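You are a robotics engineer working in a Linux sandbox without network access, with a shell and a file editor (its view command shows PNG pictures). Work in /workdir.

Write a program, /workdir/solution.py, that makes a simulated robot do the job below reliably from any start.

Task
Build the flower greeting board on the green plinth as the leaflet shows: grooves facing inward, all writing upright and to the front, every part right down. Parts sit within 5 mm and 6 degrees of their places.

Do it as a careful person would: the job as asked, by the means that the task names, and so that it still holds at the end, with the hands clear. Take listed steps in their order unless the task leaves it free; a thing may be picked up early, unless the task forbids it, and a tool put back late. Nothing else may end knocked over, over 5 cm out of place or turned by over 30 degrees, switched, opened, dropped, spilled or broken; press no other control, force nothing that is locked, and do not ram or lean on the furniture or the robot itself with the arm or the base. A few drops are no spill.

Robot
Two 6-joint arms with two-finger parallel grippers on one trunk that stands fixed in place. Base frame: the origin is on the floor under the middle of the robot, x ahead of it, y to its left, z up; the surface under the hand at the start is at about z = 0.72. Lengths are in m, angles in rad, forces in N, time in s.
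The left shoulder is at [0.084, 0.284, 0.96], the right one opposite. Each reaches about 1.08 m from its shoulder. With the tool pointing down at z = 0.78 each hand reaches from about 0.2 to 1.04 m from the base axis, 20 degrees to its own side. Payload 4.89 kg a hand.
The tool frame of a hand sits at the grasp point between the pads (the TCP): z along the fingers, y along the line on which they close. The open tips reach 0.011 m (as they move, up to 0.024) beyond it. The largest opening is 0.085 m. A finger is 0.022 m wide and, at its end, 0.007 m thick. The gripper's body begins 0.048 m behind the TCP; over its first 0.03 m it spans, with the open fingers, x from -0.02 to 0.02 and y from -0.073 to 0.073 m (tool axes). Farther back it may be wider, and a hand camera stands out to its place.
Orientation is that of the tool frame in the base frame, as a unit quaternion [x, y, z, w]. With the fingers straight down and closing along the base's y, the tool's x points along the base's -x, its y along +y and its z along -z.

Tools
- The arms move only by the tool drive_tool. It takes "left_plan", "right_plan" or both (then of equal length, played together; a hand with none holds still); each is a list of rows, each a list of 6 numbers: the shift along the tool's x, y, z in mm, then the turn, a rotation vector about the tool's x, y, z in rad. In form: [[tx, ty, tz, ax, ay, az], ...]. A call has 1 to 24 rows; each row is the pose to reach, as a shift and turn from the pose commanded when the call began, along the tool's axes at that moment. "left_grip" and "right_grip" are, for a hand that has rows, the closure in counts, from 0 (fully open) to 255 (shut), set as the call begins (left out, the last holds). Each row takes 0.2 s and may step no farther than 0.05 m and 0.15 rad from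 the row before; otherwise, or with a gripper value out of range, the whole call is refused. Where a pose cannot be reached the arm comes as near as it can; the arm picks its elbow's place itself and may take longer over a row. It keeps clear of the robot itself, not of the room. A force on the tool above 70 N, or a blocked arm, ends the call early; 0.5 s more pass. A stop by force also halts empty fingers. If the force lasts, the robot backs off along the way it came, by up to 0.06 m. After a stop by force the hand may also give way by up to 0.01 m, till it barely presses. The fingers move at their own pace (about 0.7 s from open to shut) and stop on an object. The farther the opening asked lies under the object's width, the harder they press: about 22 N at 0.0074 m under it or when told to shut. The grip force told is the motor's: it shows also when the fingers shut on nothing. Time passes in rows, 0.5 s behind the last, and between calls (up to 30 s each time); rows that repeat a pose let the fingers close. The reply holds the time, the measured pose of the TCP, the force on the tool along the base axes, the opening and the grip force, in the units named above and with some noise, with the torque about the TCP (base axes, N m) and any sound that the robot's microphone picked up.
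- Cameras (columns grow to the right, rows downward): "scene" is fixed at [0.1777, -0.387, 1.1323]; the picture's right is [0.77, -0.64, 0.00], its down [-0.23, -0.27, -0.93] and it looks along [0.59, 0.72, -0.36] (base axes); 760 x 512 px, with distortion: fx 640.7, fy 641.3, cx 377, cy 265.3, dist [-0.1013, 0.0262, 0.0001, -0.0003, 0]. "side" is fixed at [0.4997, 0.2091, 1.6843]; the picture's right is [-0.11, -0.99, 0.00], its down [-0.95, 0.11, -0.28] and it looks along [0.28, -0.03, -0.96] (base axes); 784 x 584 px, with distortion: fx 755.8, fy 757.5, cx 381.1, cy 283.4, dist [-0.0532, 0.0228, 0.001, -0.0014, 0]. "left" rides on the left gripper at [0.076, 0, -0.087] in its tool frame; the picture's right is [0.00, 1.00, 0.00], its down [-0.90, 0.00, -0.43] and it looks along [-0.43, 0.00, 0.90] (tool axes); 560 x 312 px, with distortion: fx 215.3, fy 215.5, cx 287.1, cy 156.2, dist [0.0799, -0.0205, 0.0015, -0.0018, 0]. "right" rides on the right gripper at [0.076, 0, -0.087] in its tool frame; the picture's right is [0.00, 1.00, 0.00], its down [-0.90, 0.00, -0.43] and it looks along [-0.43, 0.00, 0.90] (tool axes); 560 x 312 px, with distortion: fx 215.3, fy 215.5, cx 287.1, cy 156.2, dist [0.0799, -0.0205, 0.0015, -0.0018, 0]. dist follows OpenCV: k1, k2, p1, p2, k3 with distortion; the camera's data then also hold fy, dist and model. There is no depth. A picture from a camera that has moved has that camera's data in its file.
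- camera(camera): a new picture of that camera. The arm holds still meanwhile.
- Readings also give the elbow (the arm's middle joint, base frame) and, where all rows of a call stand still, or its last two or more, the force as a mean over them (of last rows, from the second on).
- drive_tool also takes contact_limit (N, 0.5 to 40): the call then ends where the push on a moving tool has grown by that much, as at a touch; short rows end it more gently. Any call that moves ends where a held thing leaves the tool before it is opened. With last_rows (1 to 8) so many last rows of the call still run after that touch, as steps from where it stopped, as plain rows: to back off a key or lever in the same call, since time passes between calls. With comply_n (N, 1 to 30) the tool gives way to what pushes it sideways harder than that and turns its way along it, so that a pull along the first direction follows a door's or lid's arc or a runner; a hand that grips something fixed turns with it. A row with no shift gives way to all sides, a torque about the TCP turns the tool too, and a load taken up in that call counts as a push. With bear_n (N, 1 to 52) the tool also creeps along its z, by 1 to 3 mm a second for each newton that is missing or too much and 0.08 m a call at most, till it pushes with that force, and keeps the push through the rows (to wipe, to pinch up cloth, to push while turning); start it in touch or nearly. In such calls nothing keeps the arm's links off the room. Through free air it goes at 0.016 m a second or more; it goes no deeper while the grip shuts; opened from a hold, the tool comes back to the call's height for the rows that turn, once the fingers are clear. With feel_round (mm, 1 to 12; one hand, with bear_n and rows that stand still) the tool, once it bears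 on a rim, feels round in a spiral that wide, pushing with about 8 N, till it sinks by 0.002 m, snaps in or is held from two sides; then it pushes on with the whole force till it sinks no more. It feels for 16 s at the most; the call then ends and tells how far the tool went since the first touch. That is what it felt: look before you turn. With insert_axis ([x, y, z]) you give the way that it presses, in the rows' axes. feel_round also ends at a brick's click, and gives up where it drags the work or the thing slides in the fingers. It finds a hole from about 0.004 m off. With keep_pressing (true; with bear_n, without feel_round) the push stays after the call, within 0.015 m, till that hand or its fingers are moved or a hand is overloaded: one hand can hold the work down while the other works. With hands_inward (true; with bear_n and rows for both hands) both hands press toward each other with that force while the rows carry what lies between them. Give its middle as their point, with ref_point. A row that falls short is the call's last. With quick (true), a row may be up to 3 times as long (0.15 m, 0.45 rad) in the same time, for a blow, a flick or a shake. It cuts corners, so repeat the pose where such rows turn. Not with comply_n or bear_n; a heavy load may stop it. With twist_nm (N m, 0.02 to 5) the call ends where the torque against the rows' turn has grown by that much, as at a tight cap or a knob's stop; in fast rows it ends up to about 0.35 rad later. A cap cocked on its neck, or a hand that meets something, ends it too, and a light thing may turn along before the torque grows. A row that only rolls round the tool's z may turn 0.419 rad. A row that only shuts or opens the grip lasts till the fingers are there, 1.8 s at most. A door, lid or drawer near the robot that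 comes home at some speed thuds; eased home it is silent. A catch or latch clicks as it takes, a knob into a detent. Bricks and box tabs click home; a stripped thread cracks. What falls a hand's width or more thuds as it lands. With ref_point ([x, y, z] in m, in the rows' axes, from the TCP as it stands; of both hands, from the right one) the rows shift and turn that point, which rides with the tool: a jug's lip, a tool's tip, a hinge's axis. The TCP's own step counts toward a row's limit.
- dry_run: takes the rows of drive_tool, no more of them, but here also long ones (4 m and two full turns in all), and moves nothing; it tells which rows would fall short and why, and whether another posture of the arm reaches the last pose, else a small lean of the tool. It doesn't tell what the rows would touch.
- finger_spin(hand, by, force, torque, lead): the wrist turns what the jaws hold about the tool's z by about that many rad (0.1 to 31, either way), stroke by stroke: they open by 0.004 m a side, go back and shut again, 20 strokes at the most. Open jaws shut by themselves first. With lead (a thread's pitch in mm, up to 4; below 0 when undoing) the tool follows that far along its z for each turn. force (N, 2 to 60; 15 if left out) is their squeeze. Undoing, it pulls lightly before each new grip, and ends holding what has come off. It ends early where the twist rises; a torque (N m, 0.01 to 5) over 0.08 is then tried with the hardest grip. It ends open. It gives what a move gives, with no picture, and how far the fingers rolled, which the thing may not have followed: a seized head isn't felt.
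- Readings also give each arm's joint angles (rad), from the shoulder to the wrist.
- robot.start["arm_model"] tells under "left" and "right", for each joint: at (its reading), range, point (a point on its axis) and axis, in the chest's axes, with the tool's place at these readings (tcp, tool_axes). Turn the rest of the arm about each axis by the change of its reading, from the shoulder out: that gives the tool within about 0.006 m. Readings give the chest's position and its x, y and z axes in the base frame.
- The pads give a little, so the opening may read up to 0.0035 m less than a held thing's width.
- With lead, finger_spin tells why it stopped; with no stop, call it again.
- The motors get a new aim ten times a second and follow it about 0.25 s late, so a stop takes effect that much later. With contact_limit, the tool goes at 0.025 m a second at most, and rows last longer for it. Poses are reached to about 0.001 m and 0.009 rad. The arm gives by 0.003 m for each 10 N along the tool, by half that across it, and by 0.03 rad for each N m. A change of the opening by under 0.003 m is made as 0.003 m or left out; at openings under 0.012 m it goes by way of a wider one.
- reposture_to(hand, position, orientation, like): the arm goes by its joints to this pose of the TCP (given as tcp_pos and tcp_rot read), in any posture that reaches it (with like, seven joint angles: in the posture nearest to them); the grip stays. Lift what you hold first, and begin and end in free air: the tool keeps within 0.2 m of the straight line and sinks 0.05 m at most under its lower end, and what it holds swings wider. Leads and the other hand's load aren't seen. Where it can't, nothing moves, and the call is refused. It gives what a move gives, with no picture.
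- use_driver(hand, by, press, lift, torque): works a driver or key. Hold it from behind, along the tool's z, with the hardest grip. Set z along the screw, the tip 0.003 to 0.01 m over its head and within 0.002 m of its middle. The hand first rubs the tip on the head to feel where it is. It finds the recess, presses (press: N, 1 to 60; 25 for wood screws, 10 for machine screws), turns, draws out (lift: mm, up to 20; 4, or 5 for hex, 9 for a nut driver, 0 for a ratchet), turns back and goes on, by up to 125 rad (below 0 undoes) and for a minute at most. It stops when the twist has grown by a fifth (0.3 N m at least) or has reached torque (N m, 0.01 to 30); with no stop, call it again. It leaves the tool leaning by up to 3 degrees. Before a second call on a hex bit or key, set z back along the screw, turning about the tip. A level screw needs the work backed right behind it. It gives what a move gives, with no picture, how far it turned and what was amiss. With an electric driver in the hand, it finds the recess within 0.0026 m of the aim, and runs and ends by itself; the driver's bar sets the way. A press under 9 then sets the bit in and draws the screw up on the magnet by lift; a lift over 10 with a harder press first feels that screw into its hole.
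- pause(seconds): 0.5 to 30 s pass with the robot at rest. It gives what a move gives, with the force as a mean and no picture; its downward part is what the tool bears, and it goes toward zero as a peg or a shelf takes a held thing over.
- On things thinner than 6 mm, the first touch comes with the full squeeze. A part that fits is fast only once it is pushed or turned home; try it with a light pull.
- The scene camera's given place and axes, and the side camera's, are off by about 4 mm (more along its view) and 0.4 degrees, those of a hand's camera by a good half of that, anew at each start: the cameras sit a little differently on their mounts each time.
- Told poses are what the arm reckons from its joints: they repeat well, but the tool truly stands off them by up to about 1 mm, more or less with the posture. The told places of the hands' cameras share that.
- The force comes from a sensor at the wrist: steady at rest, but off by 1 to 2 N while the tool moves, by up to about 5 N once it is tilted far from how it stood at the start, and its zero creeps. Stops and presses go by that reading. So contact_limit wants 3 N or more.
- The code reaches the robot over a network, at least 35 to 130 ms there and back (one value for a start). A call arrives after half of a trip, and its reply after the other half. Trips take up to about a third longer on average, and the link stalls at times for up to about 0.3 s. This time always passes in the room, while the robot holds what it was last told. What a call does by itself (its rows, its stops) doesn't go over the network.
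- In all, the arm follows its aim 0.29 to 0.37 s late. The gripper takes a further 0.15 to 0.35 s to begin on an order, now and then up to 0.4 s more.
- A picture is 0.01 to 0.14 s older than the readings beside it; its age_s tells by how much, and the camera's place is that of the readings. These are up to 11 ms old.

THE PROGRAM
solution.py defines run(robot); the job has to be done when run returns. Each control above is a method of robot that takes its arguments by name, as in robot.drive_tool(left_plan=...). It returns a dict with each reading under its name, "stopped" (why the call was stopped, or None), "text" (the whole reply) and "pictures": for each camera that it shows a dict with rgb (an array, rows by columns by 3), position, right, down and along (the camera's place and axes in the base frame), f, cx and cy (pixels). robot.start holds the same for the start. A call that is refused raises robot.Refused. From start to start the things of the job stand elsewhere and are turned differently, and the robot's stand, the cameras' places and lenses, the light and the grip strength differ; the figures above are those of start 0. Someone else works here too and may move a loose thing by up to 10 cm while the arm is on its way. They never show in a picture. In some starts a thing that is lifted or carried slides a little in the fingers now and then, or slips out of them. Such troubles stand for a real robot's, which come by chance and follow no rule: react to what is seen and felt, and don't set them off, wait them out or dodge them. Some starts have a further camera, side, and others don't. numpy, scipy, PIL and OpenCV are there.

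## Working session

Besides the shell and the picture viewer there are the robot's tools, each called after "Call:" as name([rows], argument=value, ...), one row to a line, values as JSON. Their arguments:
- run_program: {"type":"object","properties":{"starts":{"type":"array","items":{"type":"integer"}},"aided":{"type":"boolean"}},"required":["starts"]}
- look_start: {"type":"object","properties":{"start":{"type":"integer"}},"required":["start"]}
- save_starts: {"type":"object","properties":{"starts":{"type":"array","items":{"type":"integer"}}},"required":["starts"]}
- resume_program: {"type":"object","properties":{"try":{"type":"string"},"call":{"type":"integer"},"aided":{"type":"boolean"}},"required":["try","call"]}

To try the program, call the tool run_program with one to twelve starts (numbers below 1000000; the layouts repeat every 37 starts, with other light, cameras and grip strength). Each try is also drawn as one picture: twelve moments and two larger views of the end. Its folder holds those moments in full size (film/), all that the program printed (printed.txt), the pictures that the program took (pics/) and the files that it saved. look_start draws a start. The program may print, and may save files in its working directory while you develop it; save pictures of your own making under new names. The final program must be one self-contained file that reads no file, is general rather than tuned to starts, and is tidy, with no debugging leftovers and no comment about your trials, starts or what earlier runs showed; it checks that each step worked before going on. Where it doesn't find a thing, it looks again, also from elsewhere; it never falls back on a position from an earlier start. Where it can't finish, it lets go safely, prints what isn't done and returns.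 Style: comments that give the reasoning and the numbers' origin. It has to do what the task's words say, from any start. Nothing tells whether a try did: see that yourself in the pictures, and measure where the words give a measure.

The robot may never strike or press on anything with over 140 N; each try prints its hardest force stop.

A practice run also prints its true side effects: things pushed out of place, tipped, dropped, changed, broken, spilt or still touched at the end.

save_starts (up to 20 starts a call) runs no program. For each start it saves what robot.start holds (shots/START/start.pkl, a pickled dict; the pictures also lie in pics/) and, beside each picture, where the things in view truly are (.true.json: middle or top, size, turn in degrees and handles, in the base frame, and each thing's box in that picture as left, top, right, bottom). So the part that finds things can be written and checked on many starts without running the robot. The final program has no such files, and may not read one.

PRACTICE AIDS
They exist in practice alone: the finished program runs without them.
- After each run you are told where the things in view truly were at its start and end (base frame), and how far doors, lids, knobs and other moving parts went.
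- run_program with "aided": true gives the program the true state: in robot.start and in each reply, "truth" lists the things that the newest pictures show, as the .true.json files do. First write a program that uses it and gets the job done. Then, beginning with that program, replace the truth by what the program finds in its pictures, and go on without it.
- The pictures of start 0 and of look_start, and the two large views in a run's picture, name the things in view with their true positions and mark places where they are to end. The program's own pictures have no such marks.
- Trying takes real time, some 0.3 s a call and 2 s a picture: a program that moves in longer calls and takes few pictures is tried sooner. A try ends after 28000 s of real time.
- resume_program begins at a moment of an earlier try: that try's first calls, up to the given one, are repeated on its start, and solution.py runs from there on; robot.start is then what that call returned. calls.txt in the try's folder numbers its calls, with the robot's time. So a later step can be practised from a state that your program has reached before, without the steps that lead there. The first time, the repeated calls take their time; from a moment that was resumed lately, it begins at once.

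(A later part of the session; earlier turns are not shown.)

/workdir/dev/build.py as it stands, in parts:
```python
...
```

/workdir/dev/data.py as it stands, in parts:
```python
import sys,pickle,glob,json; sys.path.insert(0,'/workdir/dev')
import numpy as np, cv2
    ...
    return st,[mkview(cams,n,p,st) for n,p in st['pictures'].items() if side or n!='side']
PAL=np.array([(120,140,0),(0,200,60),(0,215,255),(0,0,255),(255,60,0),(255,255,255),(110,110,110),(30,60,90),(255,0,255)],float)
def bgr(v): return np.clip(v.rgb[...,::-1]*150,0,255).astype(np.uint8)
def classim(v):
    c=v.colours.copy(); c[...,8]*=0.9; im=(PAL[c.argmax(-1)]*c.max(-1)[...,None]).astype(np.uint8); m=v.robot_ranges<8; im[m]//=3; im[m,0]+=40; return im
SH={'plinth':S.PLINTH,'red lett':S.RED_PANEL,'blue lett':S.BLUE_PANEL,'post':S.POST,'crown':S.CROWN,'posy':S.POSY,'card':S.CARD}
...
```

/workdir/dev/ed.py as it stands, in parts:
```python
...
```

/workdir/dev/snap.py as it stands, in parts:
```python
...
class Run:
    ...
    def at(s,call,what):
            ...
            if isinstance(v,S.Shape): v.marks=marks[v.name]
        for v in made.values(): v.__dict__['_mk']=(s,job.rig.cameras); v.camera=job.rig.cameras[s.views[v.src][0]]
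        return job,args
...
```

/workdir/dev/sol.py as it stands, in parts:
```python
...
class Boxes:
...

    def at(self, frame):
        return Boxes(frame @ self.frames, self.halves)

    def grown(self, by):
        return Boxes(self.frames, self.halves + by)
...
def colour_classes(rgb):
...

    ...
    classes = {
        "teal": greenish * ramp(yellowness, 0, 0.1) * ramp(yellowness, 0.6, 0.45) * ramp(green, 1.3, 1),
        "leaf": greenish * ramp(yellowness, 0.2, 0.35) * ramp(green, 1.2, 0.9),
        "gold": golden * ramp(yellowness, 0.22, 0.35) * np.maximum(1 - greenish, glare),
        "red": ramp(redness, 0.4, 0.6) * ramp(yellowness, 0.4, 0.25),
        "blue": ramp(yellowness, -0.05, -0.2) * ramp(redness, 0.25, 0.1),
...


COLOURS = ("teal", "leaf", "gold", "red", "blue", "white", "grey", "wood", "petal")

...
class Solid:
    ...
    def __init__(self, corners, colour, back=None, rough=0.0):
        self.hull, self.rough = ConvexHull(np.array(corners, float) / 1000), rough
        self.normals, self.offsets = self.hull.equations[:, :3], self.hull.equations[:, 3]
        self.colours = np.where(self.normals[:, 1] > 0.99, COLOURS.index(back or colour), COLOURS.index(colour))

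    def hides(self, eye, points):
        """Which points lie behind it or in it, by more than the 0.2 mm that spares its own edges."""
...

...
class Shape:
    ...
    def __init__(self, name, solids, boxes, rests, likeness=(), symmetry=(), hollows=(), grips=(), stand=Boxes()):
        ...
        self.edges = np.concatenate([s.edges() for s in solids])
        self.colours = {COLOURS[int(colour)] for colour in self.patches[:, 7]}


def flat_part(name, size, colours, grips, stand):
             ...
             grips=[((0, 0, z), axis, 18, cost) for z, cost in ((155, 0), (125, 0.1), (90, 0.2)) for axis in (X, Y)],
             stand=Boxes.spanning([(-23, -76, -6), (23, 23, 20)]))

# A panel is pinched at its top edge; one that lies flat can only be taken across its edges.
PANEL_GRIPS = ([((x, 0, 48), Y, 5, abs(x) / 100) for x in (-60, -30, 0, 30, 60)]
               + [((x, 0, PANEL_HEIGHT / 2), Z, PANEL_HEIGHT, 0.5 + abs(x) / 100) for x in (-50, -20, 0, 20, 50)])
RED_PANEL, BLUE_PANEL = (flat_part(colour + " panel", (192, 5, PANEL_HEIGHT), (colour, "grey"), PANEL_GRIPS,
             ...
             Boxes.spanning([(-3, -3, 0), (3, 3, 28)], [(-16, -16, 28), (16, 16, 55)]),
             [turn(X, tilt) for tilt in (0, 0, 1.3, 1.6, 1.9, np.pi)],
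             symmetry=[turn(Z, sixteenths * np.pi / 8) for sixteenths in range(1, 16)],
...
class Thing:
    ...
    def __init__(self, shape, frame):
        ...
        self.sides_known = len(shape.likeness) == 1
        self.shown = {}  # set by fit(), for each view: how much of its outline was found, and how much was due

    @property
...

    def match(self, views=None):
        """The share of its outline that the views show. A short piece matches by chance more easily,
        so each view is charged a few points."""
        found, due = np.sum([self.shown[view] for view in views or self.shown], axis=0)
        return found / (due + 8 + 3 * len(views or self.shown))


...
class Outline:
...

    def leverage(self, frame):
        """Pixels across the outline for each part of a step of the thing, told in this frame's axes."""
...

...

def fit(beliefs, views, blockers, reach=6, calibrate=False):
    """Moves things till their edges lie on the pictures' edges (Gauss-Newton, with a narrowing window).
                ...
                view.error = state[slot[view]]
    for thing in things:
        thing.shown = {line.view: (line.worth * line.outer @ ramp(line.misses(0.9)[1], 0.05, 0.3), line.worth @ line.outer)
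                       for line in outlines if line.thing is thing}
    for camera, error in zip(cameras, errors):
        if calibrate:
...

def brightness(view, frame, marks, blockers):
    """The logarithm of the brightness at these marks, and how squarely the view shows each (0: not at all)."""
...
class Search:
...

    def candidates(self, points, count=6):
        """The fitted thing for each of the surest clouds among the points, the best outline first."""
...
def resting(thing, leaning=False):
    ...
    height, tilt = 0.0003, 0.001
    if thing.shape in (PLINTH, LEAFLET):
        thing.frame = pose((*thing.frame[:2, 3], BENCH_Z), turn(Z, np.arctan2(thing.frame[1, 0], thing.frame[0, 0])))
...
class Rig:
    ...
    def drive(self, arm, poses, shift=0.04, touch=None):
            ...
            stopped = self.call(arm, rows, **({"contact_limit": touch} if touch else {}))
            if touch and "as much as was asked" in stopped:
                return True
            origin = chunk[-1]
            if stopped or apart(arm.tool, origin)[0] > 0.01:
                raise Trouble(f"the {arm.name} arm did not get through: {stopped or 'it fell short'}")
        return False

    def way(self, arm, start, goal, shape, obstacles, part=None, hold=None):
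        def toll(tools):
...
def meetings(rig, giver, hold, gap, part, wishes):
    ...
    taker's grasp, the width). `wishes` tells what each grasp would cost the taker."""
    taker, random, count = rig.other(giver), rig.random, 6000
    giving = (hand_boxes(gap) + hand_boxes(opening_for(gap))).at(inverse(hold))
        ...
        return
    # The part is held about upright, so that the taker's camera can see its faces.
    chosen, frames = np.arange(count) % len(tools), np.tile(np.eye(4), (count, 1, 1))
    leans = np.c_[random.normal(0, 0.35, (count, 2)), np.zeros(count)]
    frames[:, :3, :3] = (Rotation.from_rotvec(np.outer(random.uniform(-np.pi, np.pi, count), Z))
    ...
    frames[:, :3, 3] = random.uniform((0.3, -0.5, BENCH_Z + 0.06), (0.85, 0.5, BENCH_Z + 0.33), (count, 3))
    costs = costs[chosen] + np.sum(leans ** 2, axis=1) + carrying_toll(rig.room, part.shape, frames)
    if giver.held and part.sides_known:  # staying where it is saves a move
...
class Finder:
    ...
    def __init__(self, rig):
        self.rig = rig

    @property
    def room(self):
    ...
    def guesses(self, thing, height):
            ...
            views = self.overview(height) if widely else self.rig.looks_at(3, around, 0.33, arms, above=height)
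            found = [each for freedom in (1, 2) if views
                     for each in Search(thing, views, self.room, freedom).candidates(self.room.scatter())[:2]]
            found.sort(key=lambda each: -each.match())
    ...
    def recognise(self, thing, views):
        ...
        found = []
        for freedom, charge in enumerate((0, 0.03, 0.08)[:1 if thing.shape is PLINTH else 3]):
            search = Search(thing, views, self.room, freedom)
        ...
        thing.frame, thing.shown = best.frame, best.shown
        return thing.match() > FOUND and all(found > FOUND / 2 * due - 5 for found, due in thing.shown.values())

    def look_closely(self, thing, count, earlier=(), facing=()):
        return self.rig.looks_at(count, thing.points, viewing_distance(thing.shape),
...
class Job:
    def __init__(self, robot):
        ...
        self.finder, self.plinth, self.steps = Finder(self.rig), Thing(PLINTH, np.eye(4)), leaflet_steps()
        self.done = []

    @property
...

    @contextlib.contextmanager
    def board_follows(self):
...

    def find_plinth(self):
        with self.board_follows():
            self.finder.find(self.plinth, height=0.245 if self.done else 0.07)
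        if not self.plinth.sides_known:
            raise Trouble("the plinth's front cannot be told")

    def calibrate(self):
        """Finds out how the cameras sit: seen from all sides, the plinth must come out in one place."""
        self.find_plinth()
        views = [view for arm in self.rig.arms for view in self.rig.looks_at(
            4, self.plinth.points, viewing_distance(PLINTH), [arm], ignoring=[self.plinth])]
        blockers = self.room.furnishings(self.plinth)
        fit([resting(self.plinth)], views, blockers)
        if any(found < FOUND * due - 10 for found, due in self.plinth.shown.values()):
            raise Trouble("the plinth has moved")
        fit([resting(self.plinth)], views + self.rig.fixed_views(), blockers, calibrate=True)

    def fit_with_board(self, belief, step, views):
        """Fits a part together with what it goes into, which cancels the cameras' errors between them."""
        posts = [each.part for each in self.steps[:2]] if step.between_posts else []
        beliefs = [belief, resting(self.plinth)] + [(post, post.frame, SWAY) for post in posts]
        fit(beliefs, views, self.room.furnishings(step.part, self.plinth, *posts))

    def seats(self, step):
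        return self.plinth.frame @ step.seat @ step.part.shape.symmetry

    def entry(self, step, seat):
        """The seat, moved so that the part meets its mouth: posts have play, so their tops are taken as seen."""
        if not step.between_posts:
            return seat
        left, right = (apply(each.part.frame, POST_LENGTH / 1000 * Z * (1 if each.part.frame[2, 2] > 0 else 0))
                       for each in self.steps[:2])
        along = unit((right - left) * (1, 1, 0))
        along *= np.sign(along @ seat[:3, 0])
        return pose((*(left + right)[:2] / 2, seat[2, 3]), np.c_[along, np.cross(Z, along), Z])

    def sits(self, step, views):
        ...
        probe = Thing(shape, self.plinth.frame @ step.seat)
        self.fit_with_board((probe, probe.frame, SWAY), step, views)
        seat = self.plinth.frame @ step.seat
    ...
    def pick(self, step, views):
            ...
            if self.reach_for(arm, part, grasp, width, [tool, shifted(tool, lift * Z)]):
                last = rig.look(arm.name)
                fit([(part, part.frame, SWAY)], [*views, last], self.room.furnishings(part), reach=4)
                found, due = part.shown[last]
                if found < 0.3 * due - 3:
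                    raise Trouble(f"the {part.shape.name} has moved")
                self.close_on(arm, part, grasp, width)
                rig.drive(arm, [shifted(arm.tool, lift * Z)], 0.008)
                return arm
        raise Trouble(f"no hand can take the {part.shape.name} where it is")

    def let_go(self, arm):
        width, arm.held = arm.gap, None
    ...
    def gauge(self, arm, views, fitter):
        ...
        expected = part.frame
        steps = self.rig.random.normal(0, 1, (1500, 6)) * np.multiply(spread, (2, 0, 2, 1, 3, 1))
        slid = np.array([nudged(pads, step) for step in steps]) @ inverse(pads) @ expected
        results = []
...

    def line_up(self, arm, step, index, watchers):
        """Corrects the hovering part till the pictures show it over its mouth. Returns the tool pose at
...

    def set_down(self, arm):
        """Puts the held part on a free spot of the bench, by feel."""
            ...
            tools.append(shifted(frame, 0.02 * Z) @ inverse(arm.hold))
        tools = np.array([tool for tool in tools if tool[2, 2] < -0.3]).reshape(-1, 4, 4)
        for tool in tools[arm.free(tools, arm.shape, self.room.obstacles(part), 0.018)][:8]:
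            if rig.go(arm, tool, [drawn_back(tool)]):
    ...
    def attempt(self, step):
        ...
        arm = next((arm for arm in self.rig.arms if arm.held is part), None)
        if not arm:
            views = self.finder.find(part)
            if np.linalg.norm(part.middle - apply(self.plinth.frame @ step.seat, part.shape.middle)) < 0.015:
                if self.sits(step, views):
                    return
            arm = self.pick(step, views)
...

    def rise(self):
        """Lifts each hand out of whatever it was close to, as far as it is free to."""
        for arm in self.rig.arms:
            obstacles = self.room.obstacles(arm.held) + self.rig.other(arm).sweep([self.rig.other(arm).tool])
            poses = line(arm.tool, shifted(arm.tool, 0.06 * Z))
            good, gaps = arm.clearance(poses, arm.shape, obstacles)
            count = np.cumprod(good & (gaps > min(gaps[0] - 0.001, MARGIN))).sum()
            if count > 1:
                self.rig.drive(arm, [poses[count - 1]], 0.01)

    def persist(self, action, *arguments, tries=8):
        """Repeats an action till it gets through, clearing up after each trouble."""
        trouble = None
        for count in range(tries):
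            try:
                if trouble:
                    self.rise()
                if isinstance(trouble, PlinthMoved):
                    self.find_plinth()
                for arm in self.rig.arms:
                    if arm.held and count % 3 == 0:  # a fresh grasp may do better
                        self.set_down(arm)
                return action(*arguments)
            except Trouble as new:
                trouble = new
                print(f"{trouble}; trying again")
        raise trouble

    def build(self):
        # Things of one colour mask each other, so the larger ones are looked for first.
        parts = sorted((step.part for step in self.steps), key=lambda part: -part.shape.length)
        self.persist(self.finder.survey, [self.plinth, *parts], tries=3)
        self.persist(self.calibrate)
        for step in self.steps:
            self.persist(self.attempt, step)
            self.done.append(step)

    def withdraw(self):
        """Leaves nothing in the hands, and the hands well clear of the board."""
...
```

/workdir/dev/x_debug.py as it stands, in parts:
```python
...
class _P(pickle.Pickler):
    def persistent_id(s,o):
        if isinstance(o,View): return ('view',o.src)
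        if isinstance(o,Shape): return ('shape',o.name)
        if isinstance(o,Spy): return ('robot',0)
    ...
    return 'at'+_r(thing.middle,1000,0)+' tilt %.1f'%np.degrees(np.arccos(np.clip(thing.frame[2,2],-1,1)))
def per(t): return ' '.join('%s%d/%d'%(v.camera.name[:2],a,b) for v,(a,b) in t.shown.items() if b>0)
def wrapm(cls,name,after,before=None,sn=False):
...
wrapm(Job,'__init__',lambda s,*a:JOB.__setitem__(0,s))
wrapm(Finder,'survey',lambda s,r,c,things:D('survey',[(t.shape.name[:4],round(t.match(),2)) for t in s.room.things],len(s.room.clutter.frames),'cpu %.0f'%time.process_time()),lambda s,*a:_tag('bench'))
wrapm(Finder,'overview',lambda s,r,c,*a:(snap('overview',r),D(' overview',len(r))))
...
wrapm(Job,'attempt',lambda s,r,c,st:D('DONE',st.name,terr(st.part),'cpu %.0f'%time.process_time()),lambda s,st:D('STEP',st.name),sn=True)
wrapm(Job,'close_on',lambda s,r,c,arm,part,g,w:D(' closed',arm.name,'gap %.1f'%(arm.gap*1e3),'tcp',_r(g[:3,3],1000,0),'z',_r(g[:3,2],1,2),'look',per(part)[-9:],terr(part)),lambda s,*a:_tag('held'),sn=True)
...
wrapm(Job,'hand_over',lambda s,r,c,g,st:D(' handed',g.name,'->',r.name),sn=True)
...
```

View /workdir/v.png

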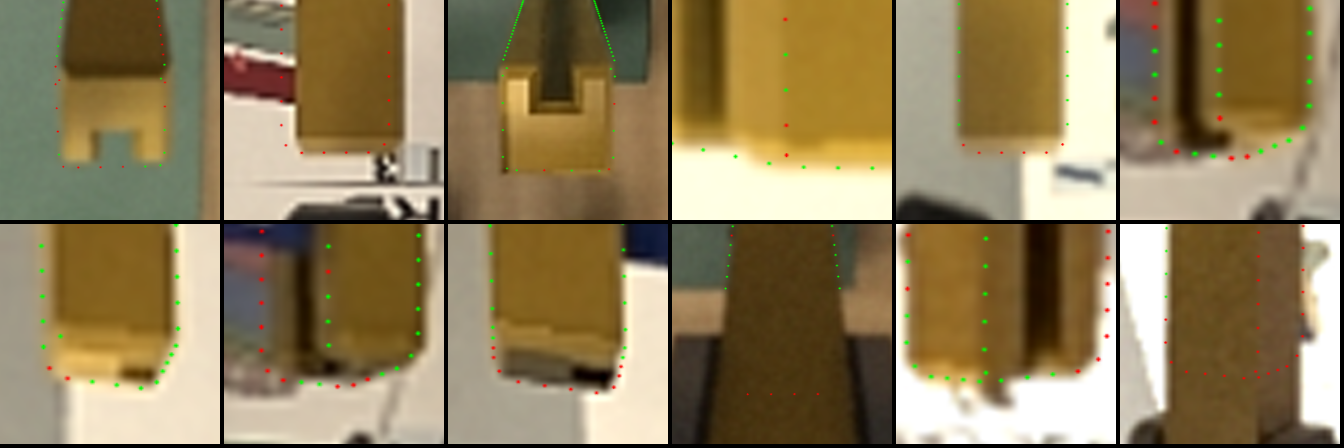

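```bash
cd /workdir/dev; cat > /tmp/e.py <<'EOF'
import sys; sys.path.insert(0,'/workdir/dev')
from ed import *
sub('30_view',
'''        "teal": greenish * ramp(yellowness, 0, 0.1) * ramp(yellowness, 0.6, 0.45) * ramp(green, 1.3, 1),
''','''        "teal": (ramp(redness - 0.3 * np.maximum(yellowness - 0.25, 0), 0.04, -0.06)  # its sides look olive
                 * ramp(yellowness, 0, 0.1) * ramp(yellowness, 0.65, 0.52) * ramp(green, 1.3, 1)),
''',
'''        "red": ramp''','''        "amber": ramp(yellowness, 0.45, 0.6) * ramp(redness, 0.08, 0.15),  # gold or wood, in shade
        "red": ramp''',
'''"wood", "petal")''','''"wood", "petal", "amber")''')
sub('40_shapes',
'''        self.hull, self.rough = ConvexHull(np.array(corners, float) / 1000), rough
''','''        self.hull, self.looks, self.rough = ConvexHull(np.array(corners, float) / 1000), (colour, back), rough
''',
'''    def hides(self, eye''','''    def at(self, frame):
        return Solid(1000 * apply(frame, self.hull.points), *self.looks, self.rough)

    def hides(self, eye''',
'''             stand=Boxes.spanning([(-23, -76, -6), (23, 23, 20)]))
''','''             stand=Boxes.spanning([(-23, -76, -6), (23, 23, 20)]))
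# It is glossy: its faces may look brown, and its chamfered ends mirror the room, which blurs their edges.
POST.edges[:, 15] = COLOURS.index("amber")
POST.edges[abs(POST.edges[:, 5]) < 0.0035, 12] = 0.0015
''',
'''[turn(X, tilt) for tilt in (0, 0, 1.3, 1.6, 1.9, np.pi)]''','''[turn(X, tilt) for tilt in (0, 0, 1.3, 1.6, 1.9, 2.3, np.pi)]''',
'''        self.colours = {COLOURS[int(colour)] for colour in self.patches[:, 7]}
''','''        self.colours = {COLOURS[int(colour)] for colour in self.patches[:, 7]}
        self.steady = len(rests) == 1  # it never falls over
''')
sub('60_room',
'''    if thing.shape in (PLINTH, LEAFLET):''','''    if thing.shape.steady:''',
'''    def candidates(self''','''    def slid(self, frame):
        """Whether the thing has been shifted lengthways by 15 mm or more, which its outline hardly tells."""
        way = frame[:3, self.shape.size.argmax()]
        scores = self.score(np.array([shifted(frame, by * way) for by in (0, *np.outer((-1, 1), (0.02, 0.04, 0.08)).flat)]))
        return scores.max() > scores[0] + 0.05 * abs(scores[0]) + 0.0001

    def candidates(self''')
sub('85_find',
'''            found = [each for freedom in (1, 2) if views
''','''            found = [each for freedom in ((0,) if thing.shape.steady else (1, 2)) if views
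''',
'''[:1 if thing.shape is PLINTH else 3]''','''[:1 if thing.shape.steady else 3]''')
sub('80_grasp',
'''rig.random, 6000''','''rig.random, 20000''',
'''    # The part is held about upright, so that the taker's camera can see its faces.
''','''    # Half of the tries have the part about upright, where the taker's camera can see its faces best.
''',
'''random.normal(0, 0.35, (count, 2))''','''random.normal(0, 1, (count, 2)) * random.choice((0.35, 1.6), (count, 1))''',
'''    costs = costs[chosen] + np.sum(leans ** 2, axis=1) + carrying''','''    costs = costs[chosen] + 1 - frames[:, 2, 2] + carrying''')
sub('70_arm',
'''            if touch and "as much as was asked" in stopped:
                return True
            origin = chunk[-1]
            if stopped or apart(arm.tool, origin)[0] > 0.01:
''','''            origin = chunk[-1]
            short = apart(arm.tool, origin)[0] > 0.01
            if touch and ("as much as was asked" in stopped or short and not stopped):
                return True
            if stopped or short:
''')
between('90_job','    @contextlib.contextmanager','    def calibrate','''    def find_plinth(self):
        """Finds the plinth anew. With parts built in, it is the whole that is looked for."""
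        if not self.done:
            self.finder.find(self.plinth, height=0.07)
            if not self.plinth.sides_known:
                raise PlinthMoved("the plinth's front cannot be told")
            return
        members = [self.plinth] + [step.part for step in self.done]
        solids = PLINTH.solids + [solid.at(step.seat) for step in self.done for solid in step.part.shape.solids]
        boxes = sum((step.part.shape.boxes.at(step.seat) for step in self.done), PLINTH.boxes)
        board = Thing(Shape("board", solids, boxes, [UPRIGHT]), self.plinth.frame)
        self.room.things = [thing for thing in self.room.things if thing not in members] + [board]
        try:
            views = self.finder.find(board)
            self.plinth.frame = board.frame
        except Trouble as trouble:
            raise PlinthMoved(trouble)
        finally:
            self.room.things = [thing for thing in self.room.things if thing is not board] + members
            self.seat_built_parts()
        fit([resting(self.plinth)], views, self.room.furnishings(self.plinth))
        self.seat_built_parts()

    def seat_built_parts(self):
        for step in self.done:
            step.part.frame = self.plinth.frame @ step.seat

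    def check_plinth(self, views, before):
        """Follows a fit: if that has not found the plinth, the earlier belief is put back."""
        if self.plinth.match() < FOUND - 0.1 or Search(self.plinth, views, self.room, 0).slid(self.plinth.frame):
            self.plinth.frame = before
            self.seat_built_parts()
            raise PlinthMoved("the plinth is not where it was")

''')
between('90_job','    def fit_with_board','    def seats','''    def fit_with_board(self, beliefs, views, leans=()):
        """Fits parts together with the plinth, which cancels the cameras' errors between them. For each of
        the `leans`, a post is fitted along: it can do no more than tilt in its socket, from that pose."""
        beliefs = [*beliefs, resting(self.plinth)]
        for step, (lean, spread) in zip(self.steps, leans):
            step.part.frame = self.plinth.frame @ lean
            socket = step.part.frame @ pose(SOCKET_DEPTH / 2000 * Z)
            beliefs.append((step.part, socket, (0.0005, 0.0005, 0.0003, spread, spread, 0.01)))
        fit(beliefs, views, self.room.furnishings(*(belief[0] for belief in beliefs)))

    def measure_posts(self):
        """Their tops may stand some 5 mm off, more than a groove or the crown takes up. It needs looks from
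        several sides to tell."""
        before, posts = self.plinth.frame, [step.part for step in self.steps[:2]]
        points = np.concatenate([thing.points for thing in (self.plinth, *posts)])
        views = self.rig.looks_at(3, points, 0.27, self.rig.arms, ignoring=[self.plinth, *posts]) + self.rig.fixed_views()
        for _ in range(2):  # the second time round, the sockets are where the plinth was found
            self.fit_with_board([], views, [(step.seat, 0.015) for step in self.steps[:2]])
        self.check_plinth(views, before)
        self.leans = [(inverse(self.plinth.frame) @ post.frame, 0.008) for post in posts]

''')
sub('90_job',
'''        self.done = []
''','''        self.done, self.leans = [], []
''',
'''apply(each.part.frame, POST_LENGTH / 1000 * Z * (1 if each.part.frame[2, 2] > 0 else 0))
                       for each in self.steps[:2])''','''apply(each.part.frame, POST_LENGTH / 1000 * Z) for each in self.steps[:2])''',
'''self.fit_with_board((probe, probe.frame, SWAY), step, views)''','''self.room.things.remove(step.part)
        self.fit_with_board([(probe, probe.frame, SWAY)], views)
        self.room.things.append(step.part)''',
'''                last = rig.look(arm.name)
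                fit([(part, part.frame, SWAY)], [*views, last], self.room.furnishings(part), reach=4)
                found, due = part.shown[last]
                if found < 0.3 * due - 3:
                    raise Trouble(f"the {part.shape.name} has moved")
                self.close_on(arm, part, grasp, width)
                rig.drive(arm, [shifted(arm.tool, lift * Z)], 0.008)
                return arm
''','''                last = [rig.look(arm.name), *rig.fixed_views()]
                fit([(part, part.frame, SWAY)], [*views, last[0]], self.room.furnishings(part), reach=4)
                found, due = part.shown[last[0]]
                if found < 0.3 * due - 3 or Search(part, last, self.room, 1).slid(part.frame):
                    raise Trouble(f"the {part.shape.name} has moved")
                self.close_on(arm, part, grasp, width)
                self.lift(arm, shifted(arm.tool, lift * Z))
                return arm
''',
'''    def let_go(self, arm):''','''    def lift(self, arm, tool):
        """Draws the held part out by feel. If it is jammed, the whole board (7 N) would come along, so
        then it is put back and let go."""
        low, name = arm.tool, arm.held.shape.name
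        if self.rig.drive(arm, [tool], 0.005, touch=4.5):
            self.rig.drive(arm, [low], 0.005, touch=8)
            self.let_go(arm)
            raise Trouble(f"the {name} is stuck")

    def let_go(self, arm):''')
between('90_job','    def line_up','    def set_down','''    def line_up(self, arm, step, index, watchers, offset):
        """Corrects the hovering part till the pictures show it over its mouth, or that far off it. Returns
        the tool's pose for that at the seat's height, or None if the arm cannot get there."""
        rig = self.rig
        for _ in range(4):
            views, before = [rig.look(name) for name in watchers], self.plinth.frame
            leans = self.leans if step.between_posts else ()
            self.gauge(arm, views, lambda belief: self.fit_with_board([belief], views, leans))
            self.check_plinth(views, before)
            if index not in self.hover_choices(arm, step):
                return None
            tool = shifted(self.entry(step, self.seats(step)[index]) @ inverse(arm.hold), offset)
            hover = shifted(tool, (step.depth + HOVER) * Z)
            distance, angle = apart(arm.tool, hover)
            rig.drive(arm, [hover], 0.01)
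            if distance < 0.004 and angle < 0.04:
                break
        return tool

    def set_in(self, arm, step):
        """Carries the part to its seat and lowers it. Returns the names of the cameras that watched,
        or None if the arm cannot do it with this hold."""
        rig, part, other = self.rig, step.part, self.rig.other(arm)
        for index in self.hover_choices(arm, step)[:4]:
            tool = self.seats(step)[index] @ inverse(arm.hold)
            if rig.go(arm, shifted(tool, (step.depth + HOVER) * Z), [tool, drawn_back(tool)]):
                break
        else:
            return None
        # The part can slide along the pads, which shows best to a camera that looks across them.
        foot = apply(part.frame, part.shape.corners[part.shape.corners[:, 2] < 0.001])
        across, watchers = arm.tool[:3, 1], [arm.name, *(name for name in rig.cameras if name not in HANDS)]
        points = np.r_[foot, foot - HOVER * Z, part.points[::3]]
        if rig.look_at(points, viewing_distance(part.shape), [other], facing=[across, -across], ignoring=[part],
                       avoid=arm.sweep(lines([arm.tool, tool, drawn_back(tool)], 0.04, 0.2))):
            watchers.append(other.name)
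        # The parts slide in with hardly any force, and more only wedges them. So where one does not go
        # in, it is measured again and then tried 2 mm to each side.
        for offset in 0.002 * np.array([0 * X, 0 * X, Y, -Y, X, -X]) @ self.plinth.frame[:3, :3].T:
            tool = self.line_up(arm, step, index, watchers, offset)
            if tool is None:
                return None
            # Once it is in, it heads for its true seat, which sets leaning posts upright.
            seated = self.seats(step)[index] @ inverse(arm.hold) if step.between_posts else tool
            if not rig.drive(arm, [shifted(tool, (step.depth - 0.008) * Z)], 0.002, touch=6):
                rig.drive(arm, [shifted(seated, -0.002 * Z)], 0.004, touch=10)  # 2 mm too low presses with 7 N
            if arm.tool[2, 3] < tool[2, 3] + 0.005:
                self.let_go(arm)
                return watchers
            self.lift(arm, shifted(tool, (step.depth + HOVER) * Z))
        raise PlinthMoved(f"the {step.name} does not go in")

''')
sub('90_job',
'''        if not arm:
            views = self.finder.find(part)
''','''        if not arm:
            if step.between_posts:
                self.measure_posts()
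            views = self.finder.find(part)
''',
'''        tools = np.array([tool for tool in tools if tool[2, 2] < -0.3]).reshape(-1, 4, 4)
''','''        tools = [tool for tool in tools if tool[2, 2] < -0.3]
        tools = np.array(sorted(tools, key=lambda tool: (tool @ arm.hold)[2, 2] < 0.9)).reshape(-1, 4, 4)  # upright first
''')
between('90_job','    def rise','    def build','''    def rise(self):
        """Lifts each hand out of whatever it was close to, as far as it is free to, and opens the empty
        ones, whose fingers would block their cameras' view."""
        for arm in self.rig.arms:
            obstacles = self.room.obstacles(arm.held) + self.rig.other(arm).sweep([self.rig.other(arm).tool])
            poses = line(arm.tool, shifted(arm.tool, 0.06 * Z))
            good, gaps = arm.clearance(poses, arm.shape, obstacles)
            count = np.cumprod(good & (gaps > min(gaps[0] - 0.001, MARGIN))).sum()
            if count > 1 and gaps[0] < 0.025:
                self.rig.drive(arm, [poses[count - 1]], 0.005, touch=5)
            if not arm.held and arm.gap < 0.05 and arm.free(arm.tool[None], hand_boxes(FULL_GAP), obstacles, 0.005)[0]:
                self.rig.grip(arm, FULL_GAP)

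    def persist(self, action, *arguments, tries=8):
        """Repeats an action till it gets through, clearing up after each trouble."""
        trouble, lost, held_through = None, False, 0
        for _ in range(tries):
            try:
                if trouble:
                    self.rise()
                if lost:
                    self.find_plinth()
                lost = False
                for arm in self.rig.arms:
                    if arm.held and held_through >= 3:  # a fresh grasp may do better
                        self.set_down(arm)
                return action(*arguments)
            except Trouble as new:
                trouble, lost = new, lost or isinstance(new, PlinthMoved)
                held_through = held_through + 1 if any(arm.held for arm in self.rig.arms) else 0
                print(f"{trouble}; trying again")
        raise trouble

''')
sub('90_job','''            self.done.append(step)
''','''            self.done.append(step)
            self.seat_built_parts()
''')
sub('/workdir/dev/data.py',"(255,0,255)],float)","(255,0,255),(0,90,140)],float)","c[...,8]*=0.9;","c[...,8:]*=0.9;")
sub('/workdir/dev/x_debug.py',"def _fwb(s,r,c,b,st,v): PROBE[:]=b[0],b[0].frame","def _fwb(s,r,c,b,*a):\n    if b: PROBE[:]=b[0][0],b[0][0].frame",
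"wrapm(Job,'pick',_no,sn=True);","wrapm(Job,'measure_posts',lambda s,r,c:D(' posts',[_r(apply(l,.173*Z)[:2]) for l,_ in s.leans],[terr(t.part)[:20] for t in s.steps[:2]],'pl %.2f'%s.plinth.match()),sn=True); wrapm(Job,'check_plinth',_no,sn=True); wrapm(Job,'lift',_no); wrapm(Job,'pick',_no,sn=True);",
"        if isinstance(o,Shape): return","        if isinstance(o,Shape) and o in _SH: return",
"round(t.match(),2)) for","'%.2f'%t.match()) for")
sub('/workdir/dev/snap.py',"        for v in made.values():","        for a in job.rig.arms: a.linkage=S.Linkage(s.start['arm_model'][a.name],s.start['chest position'])\n        for v in made.values():")
EOF
python /tmp/e.py; python build.py; python - <<'EOF'
import sys; sys.path.insert(0,'/workdir/dev')
import sol as S, numpy as np
print((S.POST.edges[:,12]>0).sum(), len(S.POST.edges), np.unique(np.round(abs(S.POST.edges[:,5]),4)))
EOF
cat > /tmp/a.py <<'EOF'
import sys; sys.path.insert(0,'/workdir/dev')
from snap import *
def sl(th,views,room,f):
    se=S.Search(th,views,room,f); way=th.frame[:3,th.shape.size.argmax()]
    sc=se.score(np.array([S.shifted(th.frame,b*way) for b in (0,-.02,.02,-.04,.04,-.08,.08)])); 
    s2=se.score(np.array([S.shifted(th.frame,(b+.03)*way) for b in (0,-.02,.02,-.04,.04,-.08,.08)])); 
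    return '%s:%.0f/%.0f%s(%.0f/%.0f)'%(th.shape.name[:4],sc[0]*1e6,sc[1:].max()*1e6,'!'*int(se.slid(th.frame)),s2[0]*1e6,s2[1:].max()*1e6)
for run in('012_start1','012_start35','012_start2'):
  R=Run(run); out=[]
  for c,_ in R.list('close_on'):
    if c>300: continue
    job,(arm,part,g,w)=R.at(c,'close_on'); out.append(sl(part,[list(part.shown)[-1]],job.room,1))
  print(run,*out); out=[]; o2=[]
  for c,_ in R.list('gauge'):
    if c>(245 if run[-1]=='2' else 310): continue
    job,(arm,views)=R.at(c,'gauge'); st=[s for s in job.steps if s.part is arm.held][0]
    leans=[(s.seat,.015) for s in job.steps[:2]] if st.between_posts else ()
    job.gauge(arm,views,lambda b:job.fit_with_board([b],views,leans))
    out.append('%.2f'%job.plinth.match()+sl(job.plinth,views,job.room,0)[4:])
    if leans:
        T=[t for v in views for t in R.truth(v) if 'post' in t['name']]
        o2.append(' '.join(str(np.round(1e3*min((s.part.middle-t['centre'] for t in T),key=np.linalg.norm)[:2],1)) for s in job.steps[:2]))
  print(' plinth',*out); print(' posts',' | '.join(o2))
EOF
timeout 550 python /tmp/a.py
```

```text
72 240 [0.    0.003 0.004]
012_start1 post:400/773!(187/704) post:85/140(123/154) red :878/992(708/996) blue:1003/964(777/987) crow:471/1756!(1286/860) posy:845/-124(-710/428) posy:862/-15(-774/384) name:1467/987(-28/1182)
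 plinth 0.90:43190/40680(32655/42798) 0.93:56290/51842(43484/54802) 0.86:39885/35761(30237/43311) 0.75:37682/34471(25573/38798) 0.76:40112/35946(29604/40858) 0.82:22044/20375(12544/23448) 0.77:28578/25557(18151/26933) 0.78:26160/25428(18307/26345) 0.78:13445/12960(6406/15685) 0.77:13521/12930(6342/15174) 0.74:11908/12649!(5591/15205) 0.73:11468/12527!(4932/14413)
 posts [0.6 0.6] [0.9 0.7] | [0.7 0.2] [1.1 0.4] | [0.6 0.1] [0.9 0.2] | [ 0.3 -0.2] [0.3 0.3]
012_start35 post:436/457(23/440) post:274/303(-175/319) red :831/639(600/967) blue:732/981!(892/755) crow:612/636(-744/1195) crow:-446/1041!(1360/1323) posy:602/-108(-583/336) posy:647/-109(-769/264)
 plinth 0.89:51406/48512(41184/55035) 0.81:45891/47070(33546/49275) 0.87:39698/38034(27704/41963) 0.84:30022/29476(23514/32268) 0.83:30253/28596(21204/30311) 0.75:15116/14598(11358/14942) 0.74:31008/27601(20788/29512) 0.75:30775/26560(21220/29534) 0.43:13913/15641!(7364/18588)
 posts [ 0.2 -1.2] [-0.4 -0.4] | [ 0.2 -0.7] [-0.5  0.2] | [-0.  -0.7] [-0.7  0.3] | [0.7 0.6] [0.6 0.5]
012_start2 post:177/685!(142/656) post:616/609(129/636) red :843/804(709/995) blue:1002/984(524/945) crow:732/1645!(3173/1457)
 plinth 0.89:40894/39702(27648/43158) 0.91:51919/50824(33933/55310) 0.87:35849/32818(24606/38458) 0.88:36430/33189(23649/38441) 0.87:36788/32630(24151/36927) 0.76:33670/32244(21516/37273) 0.76:33533/31936(23604/37436) 0.70:19598/16552(9254/20108) 0.73:18580/17077(9074/19117) 0.75:18664/16820(9240/19331) 0.73:18571/16631(9357/19488)
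 posts [0.2 0.5] [0.3 0.1] | [0.3 0.6] [0.4 0.2] | [0.2 0.4] [0.5 0.2] | [1.4 1.1] [1.2 0.3] | [1.5 1.1] [1.2 0.2] | [-0.4 -0.6] [ 0.1 -0. ] | [-0.2 -0.6] [ 0.3 -0.1] | [-0.1 -0.5] [0.4 0. ] | [0.1 0.6] [0.4 0.1]
```

```bash
cd /workdir/dev; cat > /tmp/a.py <<'EOF'
import sys; sys.path.insert(0,'/workdir/dev')
from snap import *
def ends(th,views,bl):
    f=d=0
    for v in views:
        o=S.Outline(th,v,bl,4); w=o.worth*o.outer*S.ramp(abs(S.unit(o.leverage(th.frame)[:,:3])[:,th.shape.size.argmax()]),.5,.8)
        f+=w@S.ramp(o.misses(1.2)[1],.3,.5); d+=w.sum()
    return '%.0f/%.0f'%(f,d)
def both(th,views,room):
    bl=room.furnishings(th); F=th.frame; r=ends(th,views,bl); out=[]
    for by in(-.03,.03):
        t=S.Thing(th.shape,S.shifted(F,by*F[:3,th.shape.size.argmax()])); S.fit([(t,t.frame,S.SWAY) if th.shape is not S.PLINTH else S.resting(t)],views,bl,reach=4); out.append(ends(t,views,bl))
    return '%s:%s(%s)'%(th.shape.name[:4],r,','.join(out))
for run in('012_start1','012_start35','012_start2'):
  R=Run(run); out=[]
  for c,_ in R.list('close_on'):
    if c>300: continue
    job,(arm,part,g,w)=R.at(c,'close_on')
    if part.shape.length>.15 and part.shape is not S.POST: out.append(both(part,[list(part.shown)[-1]],job.room))
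  print(run,*out); out=[]
  for c,_ in R.list('gauge'):
    if c>(230 if run[-1]=='2' else 310): continue
    job,(arm,views)=R.at(c,'gauge'); st=[s for s in job.steps if s.part is arm.held][0]
    job.gauge(arm,views,lambda b:job.fit_with_board([b],views))
    out.append(both(job.plinth,views,job.room)[5:])
  print(' plinth',*out)
EOF
timeout 550 python /tmp/a.py
```

```text
012_start1 red :0/1(0/1,0/1) blue:0/1(0/0,0/1) crow:0/0(2/2,1/17)
 plinth 26/96(0/97,4/76) 55/58(4/81,1/43) 55/64(0/64,2/62) 64/72(0/58,3/61) 61/73(0/59,3/61) 43/49(0/32,2/40) 46/51(0/31,1/48) 47/51(0/31,0/47) 54/59(2/44,0/41) 53/58(1/45,0/35) 32/35(1/30,1/24) 25/29(1/26,0/21)
012_start35 red :1/1(0/1,0/1) blue:1/1(0/1,0/0) crow:0/0(11/17,1/2) crow:0/0(0/17,2/2)
 plinth 58/64(3/61,3/55) 47/88(0/66,0/91) 50/61(0/49,1/69) 37/49(1/40,0/45) 40/52(0/44,0/44) 24/28(0/20,0/23) 44/61(1/52,0/47) 42/62(1/52,0/47) 5/65(3/38,0/60)
012_start2 red :0/1(0/1,0/1) blue:1/1(0/0,0/1) crow:0/0(1/17,2/2)
 plinth 11/89(1/89,0/71) 70/80(0/58,2/82) 54/65(0/69,2/58) 55/65(0/66,4/64) 55/64(0/67,4/64) 55/65(0/60,3/66) 56/68(0/62,4/65) 36/39(0/42,1/37) 38/41(0/47,3/44)
```

```bash
cd /workdir/dev; cat > /tmp/e.py <<'EOF'
import sys; sys.path.insert(0,'/workdir/dev')
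from ed import *
between('60_room','    def slid(','    def candidates','')
sub('50_fit',
'''    def leverage(self''','''    def tally(self):
        """How much of the outline is found and how much is due; then the same, more strictly, for the ends
        of a thing that lies level, which alone tell whether it has been shifted lengthways."""
        frame, length = self.thing.frame, self.thing.shape.size.argmax()
        sure, due = self.misses(0.9)[1], self.worth * self.outer
        ends = due * ramp(abs(unit(self.leverage(frame)[:, :3])[:, length]) - abs(frame[2, length]), 0.5, 0.8)
        return due @ ramp(sure, 0.05, 0.3), due.sum(), ends @ ramp(sure, 0.25, 0.45), ends.sum()

    def leverage(self''',
'''        thing.shown = {line.view: (line.worth * line.outer @ ramp(line.misses(0.9)[1], 0.05, 0.3), line.worth @ line.outer)
                       for line in outlines if line.thing is thing}
''','''        thing.shown = {line.view: line.tally() for line in outlines if line.thing is thing}
''')
sub('40_shapes',
'''        self.shown = {}  # set by fit(), for each view: how much of its outline was found, and how much was due
''','''        self.shown = {}  # set by fit(): the outline's tally for each view
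''',
'''    def match(self, views=None):''','''    def match(self):''',
'''        found, due = np.sum([self.shown[view] for view in views or self.shown], axis=0)
        return found / (due + 8 + 3 * len(views or self.shown))
''','''        found, due, *_ = np.sum(list(self.shown.values()), axis=0)
        return found / (due + 8 + 3 * len(self.shown))

    def belied_by(self, views, share=0.3):
        """Whether these views show less than that share of its outline, or of its ends."""
        found, due, ends_found, ends_due = np.sum([self.shown[view] for view in views], axis=0)
        return found < share * due - 4 or ends_found < 0.15 * ends_due - 2
''')
sub('85_find',
'''all(found > FOUND / 2 * due - 5 for found, due in thing.shown.values())''','''not any(thing.belied_by([view], 0.22) for view in views)''',
'''        self.rig = rig

''','''        self.rig, self.doubted = rig, []

''',
'''    def look_closely(''','''    def has_moved(self, thing, before, views):
        """After a fit: whether the views belie the thing's place. A place is doubted once only, since
        a poor view would otherwise hold the job up for good."""
        if not thing.belied_by(views) or any(apart(before, frame)[0] < 0.005 for frame in self.doubted):
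            return False
        self.doubted.append(before)
        thing.frame = before
        return True

    def look_closely(''')
sub('90_job',
'''        if self.plinth.match() < FOUND - 0.1 or Search(self.plinth, views, self.room, 0).slid(self.plinth.frame):
            self.plinth.frame = before
''','''        if self.finder.has_moved(self.plinth, before, views):
''',
'''        """Follows a fit: if that has not found the plinth, the earlier belief is put back."""
''','',
'''        if any(found < FOUND * due - 10 for found, due in self.plinth.shown.values()):''','''        if any(self.plinth.belied_by([view]) for view in views):''',
'''                last = [rig.look(arm.name), *rig.fixed_views()]
                fit([(part, part.frame, SWAY)], [*views, last[0]], self.room.furnishings(part), reach=4)
                found, due = part.shown[last[0]]
                if found < 0.3 * due - 3 or Search(part, last, self.room, 1).slid(part.frame):
''','''                last, before = [rig.look(name) for name in rig.cameras], part.frame
                fit([(part, before, SWAY)], views + last, self.room.furnishings(part), reach=4)
                if self.finder.has_moved(part, before, last):
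''',
'''np.multiply(spread, (2, 0, 2, 1, 3, 1))''','''np.multiply(spread, (2, 0, 2, 1, 3, 1))
        steps[::4, 0] *= 4  # a long part may also have been taken off its middle''')
sub('/workdir/dev/x_debug.py',"for v,(a,b) in t.shown.items() if b>0)","for v,(a,b,*_) in t.shown.items() if b>0)+' e%d/%d'%tuple(np.sum(list(t.shown.values()),0)[2:])","'look',per(part)[-9:]","'look',per(part)[-40:]","'| pl %.2f'%s.plinth.match()","'| pl %.2f'%s.plinth.match(),per(s.plinth).split()[-1]")
EOF
python /tmp/e.py; python build.py; grep -n "shown" src/*.py | cut -c1-150; cat > /tmp/a.py <<'EOF'
import sys; sys.path.insert(0,'/workdir/dev')
from snap import *
for run,c in(('012_start1',74),('012_start2',80),('012_start35',307)):
    R=Run(run); job,(arm,views)=R.at(c,'gauge'); b=job.plinth.frame
    job.gauge(arm,views,lambda b:job.fit_with_board([b],views)); print(S.difference(b,job.plinth.frame)*1e3,[(v.camera.name,np.round(x)) for v,x in job.plinth.shown.items()])
    if c==74: ims=[crop(v,[job.plinth],2,15) for v in views]
ims+=[crop(v,[job.plinth],2,15) for v in (views[0],views[-1])]
show(ims)
EOF
python /tmp/a.py
```

```text
src/30_view.py:102:        pixels, shown = self.project(points)
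src/30_view.py:105:        return row, column, shown & (ranges < self.robot_ranges[row, column] - 0.04)
src/40_shapes.py:171:        self.shown = {}  # set by fit(): the outline's tally for each view
src/40_shapes.py:192:        found, due, *_ = np.sum(list(self.shown.values()), axis=0)
src/40_shapes.py:193:        return found / (due + 8 + 3 * len(self.shown))
src/40_shapes.py:197:        found, due, ends_found, ends_due = np.sum([self.shown[view] for view in views], axis=0)
src/50_fit.py:26:        def shown(points):
src/50_fit.py:29:        self.pixels = shown(self.points)
src/50_fit.py:30:        along = shown(self.points + rows[:, 3:6]) - self.pixels
src/50_fit.py:32:        outward = shown(self.points + 0.001 * (rows[:, 6:9] + rows[:, 9:12])) - self.pixels
src/50_fit.py:123:        thing.shown = {line.view: line.tally() for line in outlines if line.thing is thing}
src/50_fit.py:167:    seen, shown = seen.reshape(x.shape), (weights > 0).reshape(x.shape) + 1e-9
src/50_fit.py:168:    fine, coarse = (ndimage.gaussian_filter(seen * shown, n) / ndimage.gaussian_filter(shown, n) for n in (0.8, 8))
src/60_room.py:15:        row, column, shown = view.locate(base)
src/60_room.py:17:        wood += view.colours[row, column, COLOURS.index("wood")] * lit * shown
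src/60_room.py:18:        seen += shown
src/60_room.py:76:            row, column, shown = view.locate(points)
src/60_room.py:78:            filled += shown & ndimage.binary_dilation(other & on_bench & (view.robot_ranges > 8), iterations=4)[row, column]
src/60_room.py:79:            bare |= shown & on_bench[row, column] & ~ndimage.binary_dilation(other, iterations=4)[row, column]
src/60_room.py:121:            row, column, shown = view.locate(points)
src/60_room.py:122:            shown &= np.linalg.norm(points - view.frame[:3, 3], axis=-1) < ranges[row, column] + 0.003
src/60_room.py:123:            yield view, evidence[row, column] * shown[..., None]
src/85_find.py:44:                    thing.frame, thing.shown = found[0].frame, found[0].shown
src/85_find.py:78:        thing.frame, thing.shown = best.frame, best.shown
src/90_job.py:254:            results.append((part.match() - charge, part.frame, part.shown))
src/90_job.py:255:        _, part.frame, part.shown = max(results, key=lambda result: result[0])
[ 1.82 -0.49  0.03  0.52 -0.93 -0.79] [('left', array([75., 87., 26., 32.])), ('scene', array([66., 66.,  4.,  5.])), ('side', array([87., 91., 36., 40.])), ('right', array([88., 88., 18., 19.]))]
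[ 2.64  0.05  0.14 -0.2   0.01 -1.54] [('left', array([75., 87., 26., 31.])), ('scene', array([47., 49.,  0.,  0.])), ('side', array([87., 91., 37., 41.])), ('right', array([91., 91., 17., 17.]))]
[-2.95 -0.91  0.15 -0.12  0.07 -1.47] [('right', array([14., 48.,  1., 32.])), ('scene', array([32., 36.,  3.,  4.])), ('side', array([0., 0., 0., 0.])), ('left', array([24., 56.,  1., 30.]))]
```

View /workdir/v.png

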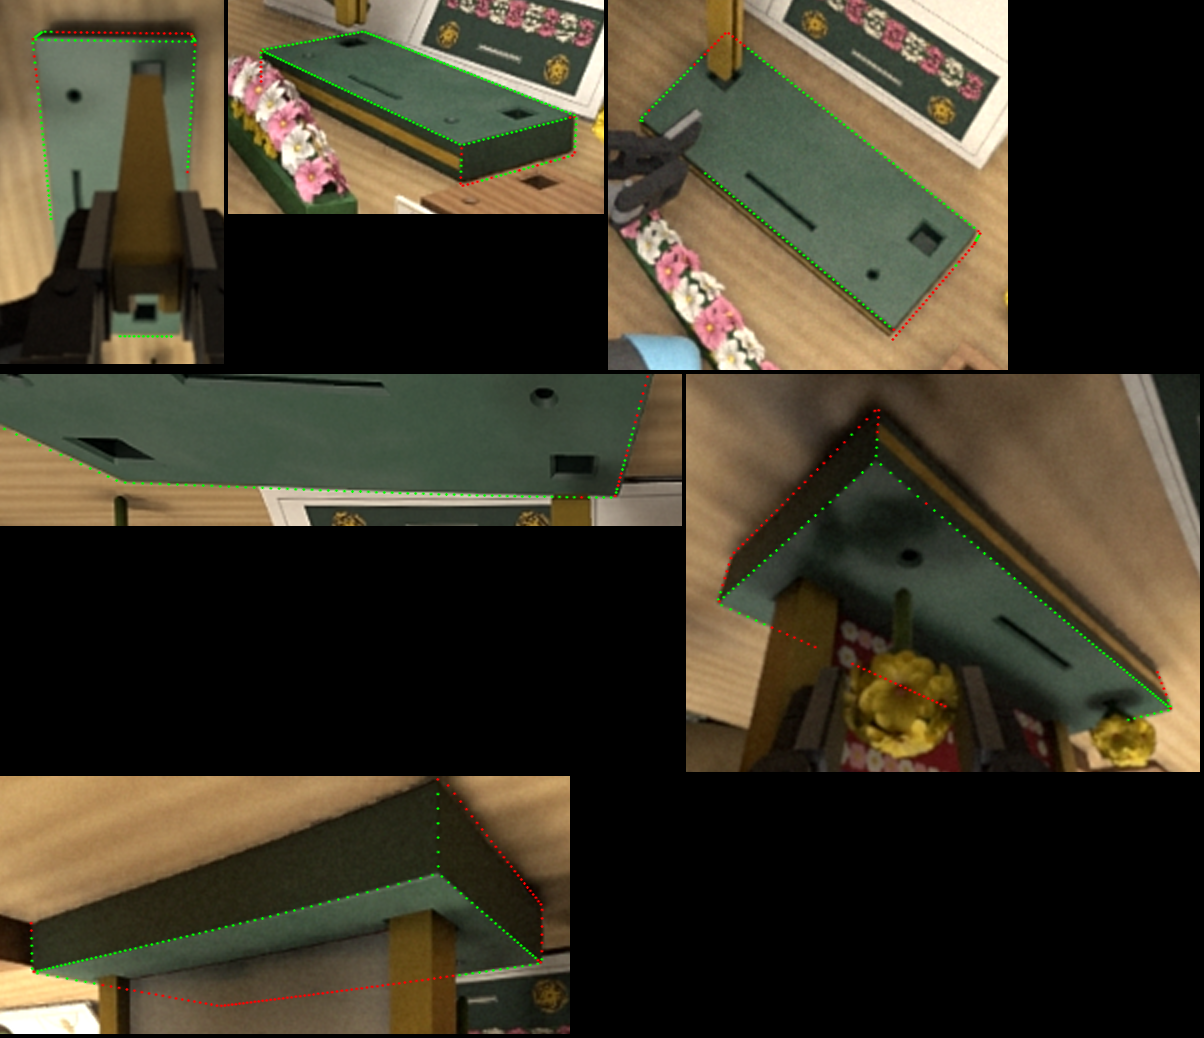

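```bash
cd /workdir/dev; cat > /tmp/a.py <<'EOF'
import sys; sys.path.insert(0,'/workdir/dev')
from snap import *
src=open('sol.py').read(); a=src.index('def fit('); b=src.index('def brightness'); exec(src[a:b].replace("    for thing in things:\n        thing.shown","    global ST; ST=[(getattr(getattr(m,'shape',m),'name',0) or 'view '+m.camera.name,state[slot[m]]*1e3) for m in members]\n    for thing in things:\n        thing.shown"),vars(S))
R=Run('012_start1'); job,(arm,views)=R.at(74,'gauge'); b=job.plinth.frame
for n,c in job.rig.cameras.items(): print(n,'sd',1e3*np.sqrt(np.diag(np.linalg.inv(c.information))))
job.fit_with_board([S.held_belief(arm)],views)
for s in S.ST: print(*s)
job.plinth.frame=b; S.fit([S.resting(job.plinth)],views,job.room.furnishings(job.plinth)); print(S.ST[0])
R=Run('012_start35'); job,(arm,views)=R.at(307,'gauge')
for v in (views[0],views[-1]):
  for p in [(.125,0,.014),(-.125,0,.014),(0,.05,.014)]:
    r,c,ok=v.locate(S.apply(job.plinth.frame,p)); x=cv2.GaussianBlur(v.rgb,(0,0),1.5)[r,c]+.04
    if ok: print(v.camera.name,p,np.log(x[0]/x[1]).round(2),np.log(x[1]/x[2]).round(2),x-.04)
EOF
python /tmp/a.py
```

```text
scene sd [2.98 2.63 3.75 2.7  3.39 3.36]
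right sd [0.6  0.51 0.41 1.65 2.35 2.18]
left sd [0.65 0.58 0.35 1.86 2.52 1.94]
side sd [3.51 3.47 5.12 3.57 3.57 5.33]
post [ -1.33   0.25   0.34  -0.08  -6.87 -13.84]
plinth [-0.58 -1.78  0.05 -0.53  0.   -0.72]
left [ 0.11 -0.04  0.03  2.31 -1.48  1.02]
scene [ 0.33 -0.98 -2.6  -1.02 -0.25  0.65]
side [-0.11 -0.58 -5.14 -1.58  0.67 -1.37]
right [-0.53 -0.07  0.22 -0.32  0.74 -0.32]
view left [-0.44 -1.02 -0.32  3.53 -1.29  0.17]
view scene [ 0.05  0.04 -0.06 -0.31  0.28  0.1 ]
view side [ 0.03  0.07 -0.04 -0.68  0.37 -0.03]
view right [-0.89  0.03  0.39 -0.61 -1.47 -0.4 ]
('plinth', array([-0.37, -1.93,  0.04, -0.48,  0.06, -1.34]))
right (0.125, 0, 0.014) 0.19 0.45 [0.26 0.21 0.12]
right (0, 0.05, 0.014) 0.23 1.37 [0.75 0.59 0.12]
left (0.125, 0, 0.014) 0.13 0.52 [0.21 0.18 0.09]
left (-0.125, 0, 0.014) -0.1 0.21 [0.47 0.52 0.41]
left (0, 0.05, 0.014) 0.08 0.51 [0.27 0.25 0.13]
```

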